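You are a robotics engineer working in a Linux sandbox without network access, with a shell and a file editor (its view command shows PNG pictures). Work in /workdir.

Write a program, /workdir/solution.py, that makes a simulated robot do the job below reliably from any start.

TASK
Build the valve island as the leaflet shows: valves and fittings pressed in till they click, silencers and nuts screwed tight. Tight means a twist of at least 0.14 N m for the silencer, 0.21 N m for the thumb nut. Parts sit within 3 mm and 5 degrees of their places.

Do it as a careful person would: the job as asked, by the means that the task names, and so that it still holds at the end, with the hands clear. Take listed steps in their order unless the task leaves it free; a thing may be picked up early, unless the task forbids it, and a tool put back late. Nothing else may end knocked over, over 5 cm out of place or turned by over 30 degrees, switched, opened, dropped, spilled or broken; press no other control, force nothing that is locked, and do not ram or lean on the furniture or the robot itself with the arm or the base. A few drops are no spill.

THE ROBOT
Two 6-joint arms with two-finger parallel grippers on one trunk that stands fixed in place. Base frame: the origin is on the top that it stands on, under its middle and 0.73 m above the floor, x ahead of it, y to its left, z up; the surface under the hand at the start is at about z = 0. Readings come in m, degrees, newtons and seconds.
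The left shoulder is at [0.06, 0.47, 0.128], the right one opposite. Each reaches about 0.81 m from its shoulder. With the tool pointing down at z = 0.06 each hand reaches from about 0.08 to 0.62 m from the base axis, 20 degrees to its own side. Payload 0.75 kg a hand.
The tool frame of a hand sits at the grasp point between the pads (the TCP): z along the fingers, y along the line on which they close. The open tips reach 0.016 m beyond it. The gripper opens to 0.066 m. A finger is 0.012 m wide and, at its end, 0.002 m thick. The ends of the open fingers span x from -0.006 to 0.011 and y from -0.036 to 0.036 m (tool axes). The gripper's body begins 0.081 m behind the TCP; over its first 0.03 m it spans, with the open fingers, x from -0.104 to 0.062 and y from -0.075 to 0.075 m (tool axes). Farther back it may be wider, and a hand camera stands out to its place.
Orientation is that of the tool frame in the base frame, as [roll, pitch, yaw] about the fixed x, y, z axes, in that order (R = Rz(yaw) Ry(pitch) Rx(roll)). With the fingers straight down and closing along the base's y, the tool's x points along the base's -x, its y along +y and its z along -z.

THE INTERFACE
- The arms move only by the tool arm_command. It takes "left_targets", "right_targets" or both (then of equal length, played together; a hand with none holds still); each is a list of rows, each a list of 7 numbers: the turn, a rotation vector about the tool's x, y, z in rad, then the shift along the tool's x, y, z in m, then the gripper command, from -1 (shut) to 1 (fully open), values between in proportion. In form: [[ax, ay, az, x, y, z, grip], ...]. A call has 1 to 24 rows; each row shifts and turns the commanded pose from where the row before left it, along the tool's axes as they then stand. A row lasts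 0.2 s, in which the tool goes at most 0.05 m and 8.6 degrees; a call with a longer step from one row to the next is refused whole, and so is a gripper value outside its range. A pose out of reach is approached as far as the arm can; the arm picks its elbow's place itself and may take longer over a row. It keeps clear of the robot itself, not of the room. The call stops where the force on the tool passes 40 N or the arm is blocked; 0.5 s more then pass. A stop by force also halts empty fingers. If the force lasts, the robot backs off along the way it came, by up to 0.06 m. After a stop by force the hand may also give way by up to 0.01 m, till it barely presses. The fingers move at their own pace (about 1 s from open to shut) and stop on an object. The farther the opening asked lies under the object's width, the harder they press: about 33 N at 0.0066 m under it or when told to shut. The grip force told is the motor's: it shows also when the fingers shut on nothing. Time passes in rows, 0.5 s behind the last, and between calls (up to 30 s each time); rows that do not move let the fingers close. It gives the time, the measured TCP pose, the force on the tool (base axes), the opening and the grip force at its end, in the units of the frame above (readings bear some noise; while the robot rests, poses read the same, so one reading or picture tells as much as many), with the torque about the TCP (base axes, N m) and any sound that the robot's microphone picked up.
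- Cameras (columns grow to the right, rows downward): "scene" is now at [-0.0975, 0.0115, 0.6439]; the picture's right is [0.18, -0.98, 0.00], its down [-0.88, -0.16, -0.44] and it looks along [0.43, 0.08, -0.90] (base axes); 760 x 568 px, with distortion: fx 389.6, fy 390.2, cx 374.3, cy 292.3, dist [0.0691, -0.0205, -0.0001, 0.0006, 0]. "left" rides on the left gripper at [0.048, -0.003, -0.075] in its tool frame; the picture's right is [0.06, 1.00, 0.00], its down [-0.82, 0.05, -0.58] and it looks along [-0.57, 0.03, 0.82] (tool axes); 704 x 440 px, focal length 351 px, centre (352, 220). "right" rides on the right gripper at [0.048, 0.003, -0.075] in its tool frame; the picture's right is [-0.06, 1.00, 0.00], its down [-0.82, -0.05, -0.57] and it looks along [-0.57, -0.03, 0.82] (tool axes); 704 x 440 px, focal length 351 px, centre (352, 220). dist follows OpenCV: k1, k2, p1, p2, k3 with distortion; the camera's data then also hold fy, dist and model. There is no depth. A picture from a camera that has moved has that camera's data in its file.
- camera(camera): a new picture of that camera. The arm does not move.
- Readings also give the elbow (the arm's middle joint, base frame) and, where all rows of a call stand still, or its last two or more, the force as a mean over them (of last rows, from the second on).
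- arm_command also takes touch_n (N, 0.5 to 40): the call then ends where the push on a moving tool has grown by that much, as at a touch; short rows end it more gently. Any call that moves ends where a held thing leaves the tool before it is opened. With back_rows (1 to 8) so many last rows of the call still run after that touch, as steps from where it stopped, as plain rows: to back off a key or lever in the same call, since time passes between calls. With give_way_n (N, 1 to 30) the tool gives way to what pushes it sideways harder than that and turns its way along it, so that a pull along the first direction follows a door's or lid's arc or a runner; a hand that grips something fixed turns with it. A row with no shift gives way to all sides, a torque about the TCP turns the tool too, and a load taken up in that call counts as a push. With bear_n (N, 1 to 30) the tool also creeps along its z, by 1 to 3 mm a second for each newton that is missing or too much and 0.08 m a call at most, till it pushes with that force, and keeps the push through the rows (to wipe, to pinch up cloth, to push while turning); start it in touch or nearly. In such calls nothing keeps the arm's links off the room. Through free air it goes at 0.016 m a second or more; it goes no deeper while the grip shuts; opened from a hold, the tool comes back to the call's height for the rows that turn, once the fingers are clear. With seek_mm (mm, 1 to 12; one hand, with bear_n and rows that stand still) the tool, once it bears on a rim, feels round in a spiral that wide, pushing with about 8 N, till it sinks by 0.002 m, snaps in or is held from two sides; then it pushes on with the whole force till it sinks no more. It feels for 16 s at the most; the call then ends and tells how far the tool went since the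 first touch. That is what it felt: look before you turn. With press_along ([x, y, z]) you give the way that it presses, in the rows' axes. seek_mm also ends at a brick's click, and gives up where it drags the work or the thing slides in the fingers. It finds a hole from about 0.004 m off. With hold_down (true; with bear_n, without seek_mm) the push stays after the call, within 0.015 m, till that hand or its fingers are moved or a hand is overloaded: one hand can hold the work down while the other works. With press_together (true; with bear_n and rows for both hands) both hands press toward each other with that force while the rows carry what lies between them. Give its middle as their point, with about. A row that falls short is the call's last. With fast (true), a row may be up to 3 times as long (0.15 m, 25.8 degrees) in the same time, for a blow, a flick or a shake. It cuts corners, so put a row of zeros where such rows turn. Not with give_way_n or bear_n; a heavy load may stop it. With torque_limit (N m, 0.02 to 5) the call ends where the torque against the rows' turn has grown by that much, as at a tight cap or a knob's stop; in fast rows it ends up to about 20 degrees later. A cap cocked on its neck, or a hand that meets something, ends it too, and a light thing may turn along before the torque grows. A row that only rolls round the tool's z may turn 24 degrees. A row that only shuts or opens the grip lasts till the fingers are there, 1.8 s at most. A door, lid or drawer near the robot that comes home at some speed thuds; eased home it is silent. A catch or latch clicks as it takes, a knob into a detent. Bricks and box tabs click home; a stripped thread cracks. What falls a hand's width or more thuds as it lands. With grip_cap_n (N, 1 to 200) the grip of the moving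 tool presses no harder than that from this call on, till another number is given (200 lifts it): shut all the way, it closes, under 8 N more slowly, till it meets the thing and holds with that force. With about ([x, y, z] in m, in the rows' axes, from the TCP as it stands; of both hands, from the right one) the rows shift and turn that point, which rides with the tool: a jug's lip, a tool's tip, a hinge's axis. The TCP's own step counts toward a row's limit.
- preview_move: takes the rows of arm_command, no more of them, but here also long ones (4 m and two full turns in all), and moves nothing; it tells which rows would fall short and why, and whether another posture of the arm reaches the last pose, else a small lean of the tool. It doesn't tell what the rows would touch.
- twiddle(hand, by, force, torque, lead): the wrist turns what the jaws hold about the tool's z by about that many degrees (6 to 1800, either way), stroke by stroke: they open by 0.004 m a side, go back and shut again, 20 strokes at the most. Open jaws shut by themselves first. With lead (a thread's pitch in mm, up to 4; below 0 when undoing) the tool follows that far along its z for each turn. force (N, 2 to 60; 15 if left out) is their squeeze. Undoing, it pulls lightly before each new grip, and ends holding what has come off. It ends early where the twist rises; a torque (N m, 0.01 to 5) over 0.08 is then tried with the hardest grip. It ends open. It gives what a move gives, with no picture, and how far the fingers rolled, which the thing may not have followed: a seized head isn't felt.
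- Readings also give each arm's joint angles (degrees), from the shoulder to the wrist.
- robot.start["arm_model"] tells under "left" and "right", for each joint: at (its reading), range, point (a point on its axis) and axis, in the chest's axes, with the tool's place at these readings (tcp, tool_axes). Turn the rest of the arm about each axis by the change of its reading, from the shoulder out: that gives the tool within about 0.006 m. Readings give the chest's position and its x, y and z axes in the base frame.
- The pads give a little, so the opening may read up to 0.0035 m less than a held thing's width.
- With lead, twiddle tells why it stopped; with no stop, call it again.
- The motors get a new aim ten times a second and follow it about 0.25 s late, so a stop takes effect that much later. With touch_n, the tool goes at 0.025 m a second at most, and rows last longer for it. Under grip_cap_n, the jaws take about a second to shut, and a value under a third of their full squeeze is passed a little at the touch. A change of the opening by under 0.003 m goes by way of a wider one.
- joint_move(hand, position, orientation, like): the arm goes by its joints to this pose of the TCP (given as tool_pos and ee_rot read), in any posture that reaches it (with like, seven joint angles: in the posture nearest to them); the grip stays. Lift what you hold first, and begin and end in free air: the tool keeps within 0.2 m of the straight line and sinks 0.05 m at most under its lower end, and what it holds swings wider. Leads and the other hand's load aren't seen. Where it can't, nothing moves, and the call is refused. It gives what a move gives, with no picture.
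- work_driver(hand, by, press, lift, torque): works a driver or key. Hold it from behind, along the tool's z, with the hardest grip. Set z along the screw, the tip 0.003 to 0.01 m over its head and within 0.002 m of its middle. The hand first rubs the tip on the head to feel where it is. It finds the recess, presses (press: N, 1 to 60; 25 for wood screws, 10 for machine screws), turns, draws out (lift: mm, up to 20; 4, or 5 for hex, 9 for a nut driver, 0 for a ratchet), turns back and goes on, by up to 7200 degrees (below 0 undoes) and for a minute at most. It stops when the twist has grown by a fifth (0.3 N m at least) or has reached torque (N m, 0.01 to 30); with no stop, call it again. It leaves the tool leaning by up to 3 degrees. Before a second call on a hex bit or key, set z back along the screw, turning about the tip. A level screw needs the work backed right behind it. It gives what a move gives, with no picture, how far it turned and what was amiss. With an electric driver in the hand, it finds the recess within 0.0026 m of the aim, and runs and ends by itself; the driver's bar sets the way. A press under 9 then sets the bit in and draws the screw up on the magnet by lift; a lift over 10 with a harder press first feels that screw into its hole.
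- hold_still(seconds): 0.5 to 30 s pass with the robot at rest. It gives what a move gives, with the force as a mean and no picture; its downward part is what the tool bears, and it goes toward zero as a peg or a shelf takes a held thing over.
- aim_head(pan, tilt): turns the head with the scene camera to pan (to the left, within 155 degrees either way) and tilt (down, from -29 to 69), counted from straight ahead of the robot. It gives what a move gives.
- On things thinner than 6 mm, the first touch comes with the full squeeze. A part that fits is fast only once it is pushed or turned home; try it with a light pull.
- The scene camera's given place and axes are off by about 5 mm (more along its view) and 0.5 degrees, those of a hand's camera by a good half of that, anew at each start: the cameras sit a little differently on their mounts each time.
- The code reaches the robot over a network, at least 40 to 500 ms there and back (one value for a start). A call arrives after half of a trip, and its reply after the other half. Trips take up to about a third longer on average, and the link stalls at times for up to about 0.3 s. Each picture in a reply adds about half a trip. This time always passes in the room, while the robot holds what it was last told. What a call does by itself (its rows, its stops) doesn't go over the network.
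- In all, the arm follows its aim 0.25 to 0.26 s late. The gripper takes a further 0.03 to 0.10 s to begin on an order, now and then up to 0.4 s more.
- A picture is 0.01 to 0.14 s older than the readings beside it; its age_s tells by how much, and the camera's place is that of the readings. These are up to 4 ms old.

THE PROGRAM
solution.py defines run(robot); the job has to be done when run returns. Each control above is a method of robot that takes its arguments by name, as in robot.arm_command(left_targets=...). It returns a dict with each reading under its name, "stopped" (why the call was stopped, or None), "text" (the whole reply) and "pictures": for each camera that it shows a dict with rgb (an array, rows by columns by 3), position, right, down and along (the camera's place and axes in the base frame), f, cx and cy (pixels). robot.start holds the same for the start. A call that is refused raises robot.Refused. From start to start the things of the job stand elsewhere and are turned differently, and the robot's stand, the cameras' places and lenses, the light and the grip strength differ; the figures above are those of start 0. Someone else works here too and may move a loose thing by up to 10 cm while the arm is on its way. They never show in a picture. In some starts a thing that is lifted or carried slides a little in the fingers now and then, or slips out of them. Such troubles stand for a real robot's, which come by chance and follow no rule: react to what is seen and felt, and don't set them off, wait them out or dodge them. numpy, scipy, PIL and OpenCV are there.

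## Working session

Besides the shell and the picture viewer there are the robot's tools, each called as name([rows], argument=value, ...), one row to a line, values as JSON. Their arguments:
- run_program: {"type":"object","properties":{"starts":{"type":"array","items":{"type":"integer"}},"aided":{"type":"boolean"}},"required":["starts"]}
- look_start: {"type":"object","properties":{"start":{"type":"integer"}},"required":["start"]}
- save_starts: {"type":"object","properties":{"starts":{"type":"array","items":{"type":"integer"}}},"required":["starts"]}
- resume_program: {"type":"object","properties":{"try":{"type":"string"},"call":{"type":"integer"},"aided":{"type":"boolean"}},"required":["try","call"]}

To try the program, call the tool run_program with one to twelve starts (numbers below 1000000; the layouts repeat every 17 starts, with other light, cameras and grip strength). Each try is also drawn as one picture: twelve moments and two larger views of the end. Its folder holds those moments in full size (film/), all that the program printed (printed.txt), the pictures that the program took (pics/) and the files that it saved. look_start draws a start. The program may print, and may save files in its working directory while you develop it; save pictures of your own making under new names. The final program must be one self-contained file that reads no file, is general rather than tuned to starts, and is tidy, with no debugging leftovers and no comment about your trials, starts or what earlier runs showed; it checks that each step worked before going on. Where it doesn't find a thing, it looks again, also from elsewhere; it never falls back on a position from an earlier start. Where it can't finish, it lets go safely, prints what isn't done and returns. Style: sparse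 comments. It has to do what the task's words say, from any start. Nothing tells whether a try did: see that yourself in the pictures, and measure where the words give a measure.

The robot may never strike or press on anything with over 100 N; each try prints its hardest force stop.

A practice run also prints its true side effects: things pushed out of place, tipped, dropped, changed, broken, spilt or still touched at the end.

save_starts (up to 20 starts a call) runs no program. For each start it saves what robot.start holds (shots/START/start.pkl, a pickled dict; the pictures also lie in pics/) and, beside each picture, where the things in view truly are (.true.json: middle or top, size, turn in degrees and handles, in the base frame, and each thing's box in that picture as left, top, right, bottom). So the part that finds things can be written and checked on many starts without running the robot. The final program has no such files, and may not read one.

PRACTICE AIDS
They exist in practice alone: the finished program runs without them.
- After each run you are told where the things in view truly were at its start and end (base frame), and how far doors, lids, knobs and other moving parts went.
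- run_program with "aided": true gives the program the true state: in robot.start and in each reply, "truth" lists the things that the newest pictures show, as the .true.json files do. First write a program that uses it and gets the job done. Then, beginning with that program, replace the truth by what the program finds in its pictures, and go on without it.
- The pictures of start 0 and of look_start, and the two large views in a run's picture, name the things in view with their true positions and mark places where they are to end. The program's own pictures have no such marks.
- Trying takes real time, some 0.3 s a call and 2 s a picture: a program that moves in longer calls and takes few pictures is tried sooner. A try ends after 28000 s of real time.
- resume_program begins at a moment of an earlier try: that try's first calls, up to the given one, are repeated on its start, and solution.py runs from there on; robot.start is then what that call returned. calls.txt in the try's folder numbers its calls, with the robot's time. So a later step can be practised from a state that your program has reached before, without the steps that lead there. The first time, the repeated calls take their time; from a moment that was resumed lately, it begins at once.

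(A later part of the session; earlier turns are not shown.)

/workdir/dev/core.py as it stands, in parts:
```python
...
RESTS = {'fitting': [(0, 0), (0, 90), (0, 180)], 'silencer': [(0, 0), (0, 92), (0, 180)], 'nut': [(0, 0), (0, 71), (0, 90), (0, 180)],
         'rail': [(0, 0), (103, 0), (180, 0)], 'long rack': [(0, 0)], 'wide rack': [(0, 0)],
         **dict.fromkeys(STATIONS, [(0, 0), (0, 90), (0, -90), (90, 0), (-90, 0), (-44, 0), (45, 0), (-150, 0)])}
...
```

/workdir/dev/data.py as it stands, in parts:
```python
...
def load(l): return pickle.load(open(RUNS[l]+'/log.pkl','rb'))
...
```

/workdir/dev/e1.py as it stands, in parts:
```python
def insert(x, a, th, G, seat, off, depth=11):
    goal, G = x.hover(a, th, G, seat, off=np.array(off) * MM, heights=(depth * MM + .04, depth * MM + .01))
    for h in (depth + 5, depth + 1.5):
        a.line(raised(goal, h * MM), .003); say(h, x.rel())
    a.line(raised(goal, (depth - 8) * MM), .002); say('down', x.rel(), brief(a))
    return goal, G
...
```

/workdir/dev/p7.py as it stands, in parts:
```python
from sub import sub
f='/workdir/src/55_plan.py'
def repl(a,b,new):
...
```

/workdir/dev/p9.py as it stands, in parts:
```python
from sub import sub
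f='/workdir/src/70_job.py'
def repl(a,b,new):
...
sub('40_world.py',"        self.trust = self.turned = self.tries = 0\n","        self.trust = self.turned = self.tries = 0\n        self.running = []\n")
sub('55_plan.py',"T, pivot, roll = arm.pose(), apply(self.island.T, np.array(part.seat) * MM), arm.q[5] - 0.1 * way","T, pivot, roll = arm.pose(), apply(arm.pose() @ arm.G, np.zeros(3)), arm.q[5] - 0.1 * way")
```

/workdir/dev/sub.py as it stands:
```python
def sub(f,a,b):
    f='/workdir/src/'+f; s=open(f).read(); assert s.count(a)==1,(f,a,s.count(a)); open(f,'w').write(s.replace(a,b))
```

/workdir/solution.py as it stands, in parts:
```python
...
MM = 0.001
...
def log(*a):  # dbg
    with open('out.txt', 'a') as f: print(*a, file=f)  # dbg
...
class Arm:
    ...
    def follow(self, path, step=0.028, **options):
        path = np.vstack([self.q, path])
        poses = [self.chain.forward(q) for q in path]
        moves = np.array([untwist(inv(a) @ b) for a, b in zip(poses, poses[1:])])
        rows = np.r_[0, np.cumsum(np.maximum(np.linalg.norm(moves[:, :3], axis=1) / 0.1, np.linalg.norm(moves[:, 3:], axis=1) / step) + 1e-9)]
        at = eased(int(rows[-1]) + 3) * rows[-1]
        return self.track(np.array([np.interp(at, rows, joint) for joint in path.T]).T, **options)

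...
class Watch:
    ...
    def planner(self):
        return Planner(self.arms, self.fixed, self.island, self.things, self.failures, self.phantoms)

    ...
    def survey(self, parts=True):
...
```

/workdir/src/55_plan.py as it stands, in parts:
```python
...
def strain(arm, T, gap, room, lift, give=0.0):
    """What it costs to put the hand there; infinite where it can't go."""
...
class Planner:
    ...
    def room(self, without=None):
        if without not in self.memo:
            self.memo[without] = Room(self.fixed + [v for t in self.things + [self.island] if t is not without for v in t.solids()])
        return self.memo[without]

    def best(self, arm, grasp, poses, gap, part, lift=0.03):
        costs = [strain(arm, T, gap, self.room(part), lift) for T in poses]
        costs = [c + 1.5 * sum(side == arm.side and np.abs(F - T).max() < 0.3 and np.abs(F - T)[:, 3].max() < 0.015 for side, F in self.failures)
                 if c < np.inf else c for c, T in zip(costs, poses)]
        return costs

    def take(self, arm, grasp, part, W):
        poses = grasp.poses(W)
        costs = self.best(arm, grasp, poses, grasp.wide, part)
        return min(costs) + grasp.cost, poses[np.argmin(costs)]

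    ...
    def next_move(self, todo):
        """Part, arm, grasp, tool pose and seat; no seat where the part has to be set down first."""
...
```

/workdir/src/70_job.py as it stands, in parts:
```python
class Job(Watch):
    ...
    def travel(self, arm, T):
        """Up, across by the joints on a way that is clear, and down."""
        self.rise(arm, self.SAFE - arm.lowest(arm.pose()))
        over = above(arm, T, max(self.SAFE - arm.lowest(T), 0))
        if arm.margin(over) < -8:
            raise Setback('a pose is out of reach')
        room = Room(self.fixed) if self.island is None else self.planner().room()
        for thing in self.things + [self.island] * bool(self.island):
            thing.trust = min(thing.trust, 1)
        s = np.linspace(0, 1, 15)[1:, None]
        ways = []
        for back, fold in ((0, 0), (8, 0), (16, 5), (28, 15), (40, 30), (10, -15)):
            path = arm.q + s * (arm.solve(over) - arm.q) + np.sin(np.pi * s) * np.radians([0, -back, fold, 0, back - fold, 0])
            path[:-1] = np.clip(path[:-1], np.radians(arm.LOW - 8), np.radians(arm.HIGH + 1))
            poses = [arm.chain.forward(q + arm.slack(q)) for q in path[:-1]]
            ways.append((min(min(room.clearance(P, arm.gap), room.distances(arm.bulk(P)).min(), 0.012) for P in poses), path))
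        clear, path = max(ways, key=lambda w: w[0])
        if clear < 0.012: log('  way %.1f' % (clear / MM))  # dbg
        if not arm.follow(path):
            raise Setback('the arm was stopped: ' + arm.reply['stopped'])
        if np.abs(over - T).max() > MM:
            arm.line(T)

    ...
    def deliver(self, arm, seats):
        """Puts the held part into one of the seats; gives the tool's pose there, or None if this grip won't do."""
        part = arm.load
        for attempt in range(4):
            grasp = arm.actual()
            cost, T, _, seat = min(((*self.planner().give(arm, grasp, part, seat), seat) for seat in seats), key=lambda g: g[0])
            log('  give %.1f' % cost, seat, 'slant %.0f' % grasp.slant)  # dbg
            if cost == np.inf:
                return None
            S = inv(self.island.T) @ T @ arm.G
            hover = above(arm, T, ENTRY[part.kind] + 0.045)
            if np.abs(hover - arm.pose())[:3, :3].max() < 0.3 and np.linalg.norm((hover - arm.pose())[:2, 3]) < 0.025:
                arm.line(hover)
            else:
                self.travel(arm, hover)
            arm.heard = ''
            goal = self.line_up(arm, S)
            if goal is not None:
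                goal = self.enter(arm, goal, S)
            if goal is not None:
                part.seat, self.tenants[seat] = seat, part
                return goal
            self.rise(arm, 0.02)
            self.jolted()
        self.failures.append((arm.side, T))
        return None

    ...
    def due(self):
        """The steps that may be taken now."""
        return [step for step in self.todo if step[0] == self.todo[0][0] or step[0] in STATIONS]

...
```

```bash
cd /workdir && python - <<'EOF'
import sys; sys.path.insert(0,'dev')
from sub import sub
sub('20_parts.py',"'rail': [(0, 0), (103, 0), (180, 0)]","'rail': [(0, 0), (103, 0)]")
EOF
cat > final.sh <<'EOF'
#!/bin/bash
cd /workdir; cat src/*.py > dev/core.py
(cat dev/head.txt; grep -v '# dbg$' dev/core.py) > solution.py; python -m py_compile solution.py && wc -l solution.py
EOF
chmod +x final.sh
cat > dev/head.txt <<'EOF'
"""Builds the valve island.

Drawings of the parts are fitted to the pictures; the same fits teach how the arms' joints are off. Each step is planned
from a new survey, lined up by the hand's camera and checked by click, torque or height before the next one begins.
"""
EOF
./final.sh; python -m pyflakes solution.py 2>&1 | head; grep -n -E "log\(|fmt\(|dump\(|DEBUG|pickle|time\.|traceback|open\(|truth|\.force\b" solution.py; cat > dev/unused.py <<'EOF'
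import ast,re,collections
src=open('/workdir/solution.py').read(); t=ast.parse(src)
words=collections.Counter(re.findall(r'\w+',src))
for n in ast.walk(t):
    if isinstance(n,(ast.FunctionDef,ast.ClassDef)) and words[n.name]<2 and not n.name.startswith('__'): print('unused def',n.name)
    if isinstance(n,ast.FunctionDef):
        st={x.id for x in ast.walk(n) if isinstance(x,ast.Name) and isinstance(x.ctx,ast.Store)}|{a.arg for a in n.args.args}
        ld={x.id for x in ast.walk(n) if isinstance(x,ast.Name) and isinstance(x.ctx,ast.Load)}
        for v in st-ld-{'_','self'}: print('unused var',n.name,v)
st={x.attr for x in ast.walk(t) if isinstance(x,ast.Attribute) and isinstance(x.ctx,ast.Store)}
ld={x.attr for x in ast.walk(t) if isinstance(x,ast.Attribute) and isinstance(x.ctx,ast.Load)}
print('attrs',st-ld)
import builtins
defined={x.id for x in ast.walk(t) if isinstance(x,ast.Name) and isinstance(x.ctx,ast.Store)}|{n.name for n in ast.walk(t) if isinstance(n,(ast.FunctionDef,ast.ClassDef))}|{a.arg for n in ast.walk(t) if isinstance(n,ast.arguments) for a in n.args+[n.vararg,n.kwarg] if a}|{(a.asname or a.name) for n in ast.walk(t) if isinstance(n,(ast.Import,ast.ImportFrom)) for a in n.names}|{n.name for n in ast.walk(t) if isinstance(n,ast.ExceptHandler)}
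print('undefined',{x.id for x in ast.walk(t) if isinstance(x,ast.Name)}-defined-set(dir(builtins)))
print('longest',max(map(len,src.split('\n'))))
EOF
python dev/unused.py; grep -n "#" solution.py; sed -n 62,345p solution.py
```

```text
1810 solution.py
python3.13: No module named pyflakes
823:    grey = cv2.GaussianBlur(np.log(view.img.mean(2) + 5), (0, 0), 2)
unused def run
unused var best grasp
unused var travel clear
unused var deliver attempt
attrs set()
undefined set()
longest 160
310:# The ways a part can lie, upright first: turns about its x and y.
321:# The leaflet's steps: each part with its seat on the manifold (mm).
982:# Where to hold a part: point (mm), roll and yaw of the jaws, width, how far the fingertips may pass the point, and extra cost.
989:# How far above its seat a part meets the manifold (m).
991:# Length of the thread (mm) and the twist to end at. A nut rubs on the rail before it is home, so it is given more to spare.
1294:        # From near by, bits of the blue rail would pass for the collars of fittings.
1612:                # Pads that keep slipping, or a manifold that turns along, also tell that the screw is home.
1635:            # The jaws centre the screw by themselves; each correction would drag the manifold a little.
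        axes = np.column_stack([pic['right'], pic['down'], pic['along']])
        self.read = rigid(Rot.from_matrix(axes).as_matrix(), pic['position'])
        self.img = cv2.GaussianBlur(self.rgb.astype(np.float32), (0, 0), 0.7)

    def project(self, pts):
        return pts[..., :2] / np.maximum(pts[..., 2:], 1e-3) * self.f + self.c

    def ray(self, uv):
        xy = (np.asarray(uv, float) - self.c) / self.f
        return np.concatenate([xy, np.ones_like(xy[..., :1])], -1)

    def ground(self, eye, uv, z=0.0):
        ray = self.ray(uv) @ eye[:3, :3].T
        return eye[:3, 3] + ray * (z - eye[2, 3]) / np.minimum(ray[..., 2:], -0.05)

    def sample(self, uv, img=None):
        uv = uv.astype(np.float32)
        return cv2.remap(self.img if img is None else img, uv[..., 0], uv[..., 1], cv2.INTER_LINEAR, borderMode=cv2.BORDER_REPLICATE)


def block(x0, x1, y0, y1, z0, z1):
    return np.array([(x, y, z) for x in (x0, x1) for y in (y0, y1) for z in (z0, z1)]) * MM


def lathe(profile, x=0, y=0, sides=36):
    a = np.arange(sides) * 2 * np.pi / sides
    return np.vstack([np.c_[x + r * np.cos(a), y + r * np.sin(a), np.full(sides, z)] for r, z in profile]) * MM


class Shape:
    """Convex solids (colour, vertices) and holes (x, y, z, radius) that open upward."""

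    def __init__(self, solids, holes=(), step=1.2 * MM):
        self.colours = [c for c, _ in solids] + ['hole']
        self.corners = [v for _, v in solids]
        self.holes = holes
        self.points = np.vstack(self.corners)
        self.planes = []
        rows = []
        for k, verts in enumerate(self.corners):
            hull = ConvexHull(verts)
            self.planes.append(np.unique(hull.equations.round(7), axis=0))
            for i, tri in enumerate(hull.simplices):
                for m, j in enumerate(hull.neighbors[i]):
                    n1, n2 = hull.equations[i, :3], hull.equations[j, :3]
                    if j < i or n1 @ n2 > 0.9999:
                        continue
                    a, b = verts[np.delete(tri, m)]
                    length = np.linalg.norm(b - a)
                    n = max(1, round(length / step))
                    for s in (np.arange(n) + 0.5) / n:
                        rows.append(np.r_[a + s * (b - a), (b - a) / length, n1, n2, k, min(1, length / step)])
        for x, y, z, r in holes:
            for a in np.arange(20) * np.pi / 10:
                p = np.array([x + r * np.cos(a), y + r * np.sin(a), z]) * MM
                rows.append(np.r_[p, -np.sin(a), np.cos(a), 0, 0, 0, 1, -np.cos(a), -np.sin(a), 0, len(solids), 1])
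        rows = np.array(rows)
        self.p, self.t, self.n1, self.n2 = (rows[:, i:i + 3] for i in (0, 3, 6, 9))
        self.solid, self.weight = rows[:, 12].astype(int), rows[:, 13]
        self.crease = (self.n1 * self.n2).sum(1) < 0.6

    def hides(self, eye, pts, margin=-0.15 * MM):
        hidden = np.zeros(len(pts), bool)
        for planes in self.planes:
            a = planes[:, :3] @ eye + planes[:, 3] - margin
            b = pts @ planes[:, :3].T + planes[:, 3] - margin
            s = a / np.where(np.abs(a - b) < 1e-12, 1e-12, a - b)
            enter = np.where((a > 0) & (b <= 0), s, 0).max(1)
            leave = np.where((a <= 0) & (b > 0), s, 1).min(1)
            hidden |= (enter < leave) & ~((a > 0) & (b > 0)).any(1)
        return hidden

    def edges(self, T):
        eye = inv(T)[:3, 3]
        ray = unit(eye - self.p)
        f1, f2 = (ray * self.n1).sum(1) > 0, (ray * self.n2).sum(1) > 0
        hole = self.solid == len(self.corners)
        idx = np.flatnonzero(np.where(hole, f1, (f1 != f2) | (f1 & self.crease)))
        idx = idx[~self.hides(eye, self.p[idx])]
        return idx, (f1 != f2)[idx] | hole[idx]

    def draw(self, view, T, canvas, values=None, origin=(0, 0)):
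        clouds = [apply(T, v) for v in self.corners]
        for k in np.argsort([-np.linalg.norm(c.mean(0)) for c in clouds]):
            if clouds[k][:, 2].min() > 0.005:
                uv = np.clip(view.project(clouds[k]) - origin, -4000, 4000)
                poly = cv2.convexHull(np.round(uv * 8).astype(np.int32))
                cv2.fillConvexPoly(canvas, poly, 1 if values is None else int(values[k]), shift=3)
        return canvas


def outline(view, shape, T, blocked=None):
    idx, rim = shape.edges(T)
    cam = apply(T, shape.p[idx])
    uv = view.project(cam)
    along = view.project(apply(T, shape.p[idx] + 1e-4 * shape.t[idx])) - uv
    size = np.linalg.norm(along, axis=1) / 1e-4 * cam[:, 2] / view.f[0]
    normal = unit(along[:, ::-1] * [1, -1])
    hole = shape.solid[idx] == len(shape.corners)
    outward = np.where(hole[:, None], -shape.n2[idx], shape.n1[idx] + shape.n2[idx])
    side = view.project(apply(T, shape.p[idx] + 1e-4 * outward)) - uv
    normal *= np.where((side * normal).sum(1) < 0, -1, 1)[:, None]
    ok = (cam[:, 2] > 0.02) & (uv > 3).all(1) & (uv < [view.w - 4, view.h - 4]).all(1)
    if blocked is not None:
        ij = np.clip(np.round(uv).astype(int), 0, [view.w - 1, view.h - 1])
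        ok &= blocked[ij[:, 1], ij[:, 0]] == 0
    weight = shape.weight[idx] * np.minimum(size, 1) * np.where(rim, 1, 0.5)
    return idx[ok], uv[ok], normal[ok], weight[ok]


def candidates(view, shape, idx, uv, normal, reach, blocked):
    s = np.arange(-reach - 3, reach + 3.01, 0.5)
    pts = uv[:, None] + s[None, :, None] * normal[:, None]
    tangent = normal[:, None, ::-1] * [1, -1]
    prof = sum(view.sample(pts + k * tangent) for k in (-1, 0, 1)) / 3
    diff = prof[:, 2:] - prof[:, :-2]
    g = np.linalg.norm(diff, axis=2) / np.sqrt(3)
    hole = shape.solid[idx] == len(shape.corners)
    g[hole] = np.maximum(diff[hole].mean(2), 0)
    mid, lo, hi = g[:, 1:-1], g[:, :-2], g[:, 2:]
    peak = (mid > lo) & (mid >= hi)
    offset = s[2:-2] + 0.25 * (lo - hi) / np.minimum(lo - 2 * mid + hi, -1e-6) * peak
    strength = peak * mid ** 2 / (mid ** 2 + 7.0 ** 2)
    if blocked is not None:
        strength *= view.sample(pts[:, 2:-2], blocked) == 0
    return offset, strength


def fit(view, shape, T, prior, blocked=None, reach=(8, 4, 2)):
    """Refines T (shape in camera). prior: (pose, 6x6 information in the shape's axes)."""
    T0, info = prior
    H = info
    for r in reach:
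        idx, uv, normal, weight = outline(view, shape, T, blocked)
        if len(idx) < 12:
            return T, 0.0, info
        offset, strength = candidates(view, shape, idx, uv, normal, r, blocked)
        p = shape.p[idx]
        for sigma in np.geomspace(r / 2, max(r / 5, 0.5), 4):
            cam = apply(T, p)
            now = ((view.project(cam) - uv) * normal).sum(1)
            like = strength * np.exp(-0.5 * ((offset - now[:, None]) / sigma) ** 2)
            total = like.sum(1)
            error = (like * offset).sum(1) / np.maximum(total, 1e-9) - now
            w = weight * total / (total + 0.15) / (sigma + 1) ** 2
            nf = normal * view.f / cam[:, 2:]
            d = np.c_[nf, -(nf * cam[:, :2]).sum(1) / cam[:, 2]] @ T[:3, :3]
            J = np.c_[np.cross(p, d), d]
            H = J.T @ (J * w[:, None]) + info
            T = T @ twist(np.linalg.solve(H, J.T @ (w * error) - info @ untwist(inv(T0) @ T)))
    near = strength * np.exp(-0.5 * ((offset - now[:, None]) / 0.9) ** 2)
    return T, float(near.max(1) @ weight / weight.sum()), H


def shifted(view, T, uv_from, uv_to, spin=0.0, scale=1.0):
    a, b = unit(view.ray(uv_from)), unit(view.ray(uv_to))
    R = Rot.from_rotvec(np.cross(a, b)).as_matrix() @ Rot.from_rotvec(a * np.radians(spin)).as_matrix()
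    T = rigid(R) @ T
    T[:3, 3] += b * np.linalg.norm(T[:3, 3]) * (scale - 1)
    return T


def edge_maps(view, blocked):
    """How clearly an edge runs in each of eight directions, at half size."""
    gx, gy = (cv2.Sobel(view.img, cv2.CV_32F, *d) / 8 for d in ((1, 0), (0, 1)))
    xx, xy, yy = (gx * gx).mean(2), (gx * gy).mean(2), (gy * gy).mean(2)
    maps = []
    for a in np.arange(8, dtype=np.float32) * np.float32(np.pi / 8):
        g2 = xx * np.cos(a) ** 2 + xy * np.sin(2 * a) + yy * np.sin(a) ** 2
        m = g2 / (4 * (xx + yy) - 3 * g2 + 36)
        if blocked is not None:
            m[blocked > 0] = 0.2
        maps.append(cv2.resize(cv2.GaussianBlur(m, (0, 0), 1.5), None, fx=0.5, fy=0.5, interpolation=cv2.INTER_AREA))
    return np.array(maps)


def slide(view, shape, poses, radius, blocked):
    """Slides each pose's outline over the picture; gives (pose, middle, shift) where it meets most edges, best first."""
    n = int(radius / 2)
    maps = np.pad(edge_maps(view, blocked), ((0, 0), (n + 1, n + 1), (n + 1, n + 1)), constant_values=0.12)
    found = []
    for T in poses:
        idx, uv, normal, weight = outline(view, shape, T)
        if len(idx) < 12:
            continue
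        pick = slice(None, None, max(1, len(idx) // 400))
        bins = np.round(np.arctan2(normal[:, 1], normal[:, 0]) * 8 / np.pi).astype(int) % 8
        score = np.zeros((2 * n + 1, 2 * n + 1), np.float32)
        for (u, v), b, w in zip(np.round(uv[pick] / 2 - 0.25).astype(int) + 1, bins[pick], weight[pick]):
            score += w * maps[b, v:v + 2 * n + 1, u:u + 2 * n + 1]
        score /= max(weight[pick].sum(), 1e-6)
        for v, u in np.argwhere((score == cv2.dilate(score, np.ones((7, 7)))) & (score > 0.8 * score.max())):
            found.append((score[v, u], T, uv.mean(0), 2.0 * np.array([u - n, v - n])))
    return [f[1:] for f in sorted(found, key=lambda f: -f[0])]


def search(view, shape, T, radius, blocked=None, spins=(0,), scales=(1,), keep=3):
    uv = outline(view, shape, T)[1]
    if len(uv) < 12:
        return []
    poses = [shifted(view, T, uv.mean(0), uv.mean(0), spin, scale) for spin in spins for scale in scales]
    return [shifted(view, T1, mid, mid + shift) for T1, mid, shift in slide(view, shape, poses, radius, blocked)[:keep]]


def masked(view, eye, solids):
    mask = np.zeros((view.h, view.w), np.uint8)
    for solid in solids:
        cam = apply(inv(eye), solid)
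        if cam[:, 2].max() > 0.01:
            cv2.fillConvexPoly(mask, cv2.convexHull(np.clip(view.project(cam), -4000, 4000).astype(np.int32)), 1)
    return mask


def slab(x, y, z0, z1):
    return np.vstack([lathe([(4, z0), (4, z1)], i * (x - 4), j * (y - 4), 12) for i in (-1, 1) for j in (-1, 1)])


def valve(colour):
    return Shape([(colour, block(-10.8, 10.8, -30, 30, 11, 36.8)), ('black', block(-10.7, 10.7, -30, -8.6, 36.8, 58.8)),
                  ('brass', lathe([(4.7, 0), (4.7, 11)], 0, -14.3, 16)), ('brass', lathe([(3, 0), (3, 11)], 0, 15.7, 16))])


def fingers(gap):
    tip = [(8.73, 0, 16), (-3.25, 0, 16), (6.73, 1.65, 16), (-3.25, 1.65, 16)]
    root = [(-16.2, 3.6, -20), (13.9, 17.8, -20), (13.9, 3.6, -20), (-16.2, 17.8, -20)]
    return [(np.array(tip + root) * MM + [0, gap / 2, 0]) * [1, side, 1] for side in (-1, 1)]


STATIONS = {'kick': -48, 'lift': -16, 'belt': 16, 'tape': 48}
SHAPES = {
    'manifold': Shape([('metal', slab(132, 50, 4.5, 24))]
                      + [('metal', lathe([(7.9, 24), (7.9, 49.8)], x, 30, 20)) for x in (-88, 88)]
                      + [('metal', lathe([(3.8, 49.8), (3.8, 75), (2.8, 76)], x, 30, 16)) for x in (-88, 88)],
                      [(x, y, 24, r) for x in STATIONS.values() for y, r in ((30, 4.3), (0, 5.8), (-36, 5.8))]
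                      + [(x, -26, 24, 5.9) for x in (-112, 112)], 3 * MM),
    'kick': valve('blue'), 'lift': valve('green'), 'belt': valve('yellow'), 'tape': valve('red'),
    'fitting': Shape([('brass', lathe([(4.8, 0), (4.8, 11)])), ('metal', lathe([(7.5, 11), (7.5, 25.7), (6.3, 27.2)])),
                      ('blue', lathe([(6.6, 27.2), (6.6, 31)]))], [(0, 0, 31, 2.8)]),
    'silencer': Shape([('brass', lathe([(4.3, 0), (4.3, 9.3)])), ('black', lathe([(12.8, 9.3), (12.8, 19.7)])),
                       ('bronze', lathe([(12, 19.7), (12, 45), (9, 51)]))]),
    'rail': Shape([('navy', slab(100, 11, 0, 5.4)), ('navy', block(-44.7, 44.7, -5.6, 5.6, 5.4, 29.5))],
                  [(x, 0, 5.4, 4.8) for x in (-88, 88)], 2 * MM),
    'nut': Shape([('brass', lathe([(8.7, 0), (8.7, 15)])), ('black', lathe([(13.8, 15), (13.8, 27)]))], [(0, 0, 27, 4.5)]),
    'long rack': Shape([('black', slab(100, 38, 0, 20))], step=3 * MM),
    'wide rack': Shape([('black', slab(88, 44, 0, 20))], step=3 * MM),
}
LEAN = np.radians(28)
ROUND = ('fitting', 'silencer', 'nut')
# The ways a part can lie, upright first: turns about its x and y.
RESTS = {'fitting': [(0, 0), (0, 90), (0, 180)], 'silencer': [(0, 0), (0, 92), (0, 180)], 'nut': [(0, 0), (0, 71), (0, 90), (0, 180)],
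         'rail': [(0, 0), (103, 0)], 'long rack': [(0, 0)], 'wide rack': [(0, 0)],
         **dict.fromkeys(STATIONS, [(0, 0), (0, 90), (0, -90), (90, 0), (-90, 0), (-44, 0), (45, 0), (-150, 0)])}


def resting(kind, rest, yaw, xy=(0, 0)):
    R = turn('xyz', [*rest, yaw])
    return rigid(R, [*xy, -(SHAPES[kind].points @ R[2]).min()])


# The leaflet's steps: each part with its seat on the manifold (mm).
STEPS = ([(name, (x, 14.2, 13)) for name, x in STATIONS.items()] + [('fitting', (x, -36, 13)) for x in STATIONS.values()]
         + [('silencer', (x, -26, 15)) for x in (-112, 112)] + [('rail', (0, 30, 50))] + [('nut', (x, 30, 55.5)) for x in (-88, 88)])


class Chain:
    """Waist, shoulder, elbow and a ball wrist; the left arm's rolls count the other way."""
    USED = [0, 1, 3, 4, 5, 6]

    def __init__(self, model, chest):
        pt = np.array(model['point'])[self.USED]
        self.sign = np.array([1, 0, 0, 1, 0, 1]) * (np.sign(model['axis'][0][2]) - 1) + 1
        self.base = pt[1] + chest
        self.upper, self.fore = np.linalg.norm(pt[2] - pt[1]), np.linalg.norm(pt[4] - pt[2])
        self.hand = np.linalg.norm(np.array(model['tcp']) - pt[4])
        q = self.angles(model['at'])
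        up = pt[2] - pt[1]
        self.bend = np.arctan2(up[0] * np.cos(q[0]) + up[1] * np.sin(q[0]), up[2]) - q[1]

    def angles(self, reading):
        return np.radians(np.array(reading)[self.USED]) * self.sign

    def frames(self, q):
        def rz(a):
            return np.array([[np.cos(a), -np.sin(a), 0], [np.sin(a), np.cos(a), 0], [0, 0, 1]])
```

```bash
cd /workdir && python - <<'EOF'
import sys,re; sys.path.insert(0,'dev')
from sub import sub
sub('55_plan.py','''    def best(self, arm, grasp, poses, gap, part, lift=0.03):
        costs = [strain(arm, T, gap, self.room(part), lift) for T in poses]
        costs = [c + 1.5 * sum(side == arm.side and np.abs(F - T).max() < 0.3 and np.abs(F - T)[:, 3].max() < 0.015 for side, F in self.failures)
                 if c < np.inf else c for c, T in zip(costs, poses)]
        return costs
''','''    def costs(self, arm, poses, gap, part, lift=0.03):
        """The strain of each pose, and more where it has failed before."""
        costs = [strain(arm, T, gap, self.room(part), lift) for T in poses]
        return [c + 1.5 * sum(side == arm.side and np.abs(F - T).max() < 0.3 and np.abs(F - T)[:, 3].max() < 0.015 for side, F in self.failures)
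                if c < np.inf else c for c, T in zip(costs, poses)]
''')
s=open('src/55_plan.py').read(); print(s.count('self.best(arm, grasp, ')); open('src/55_plan.py','w').write(s.replace('self.best(arm, grasp, ','self.costs(arm, '))
sub('70_job.py','''        clear, path = max(ways, key=lambda w: w[0])
        if clear < 0.012: log('  way %.1f' % (clear / MM))  # dbg
        if not arm.follow(path):''','''        if not arm.follow(max(ways, key=lambda w: w[0])[1]):''')
sub('70_job.py','for attempt in range(4):','for _ in range(4):')
EOF
./final.sh && python dev/unused.py && grep -n "self.best" solution.py; cp solution.py final_v1.py; python - <<'EOF'
import pickle,sys,importlib.util,time
spec=importlib.util.spec_from_file_location('s','/workdir/solution.py'); m=importlib.util.module_from_spec(spec); spec.loader.exec_module(m)
class R:
    start=pickle.load(open('/workdir/shots/3/start.pkl','rb'))
    def aim_head(self,**k): pass
    def camera(self,camera): return self.start
j=m.Job(R()); j.survey(); print([t.kind for t in j.things]); print(j.planner().next_move(j.due())[4])
EOF
```

```text
3
1809 solution.py
unused def run
attrs set()
undefined set()
longest 160
['wide rack', 'long rack', 'rail', 'silencer', 'silencer', 'belt', 'kick', 'tape', 'lift', 'nut', 'nut', 'fitting', 'fitting', 'fitting', 'fitting']
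(-48, 14.2, 13)
```

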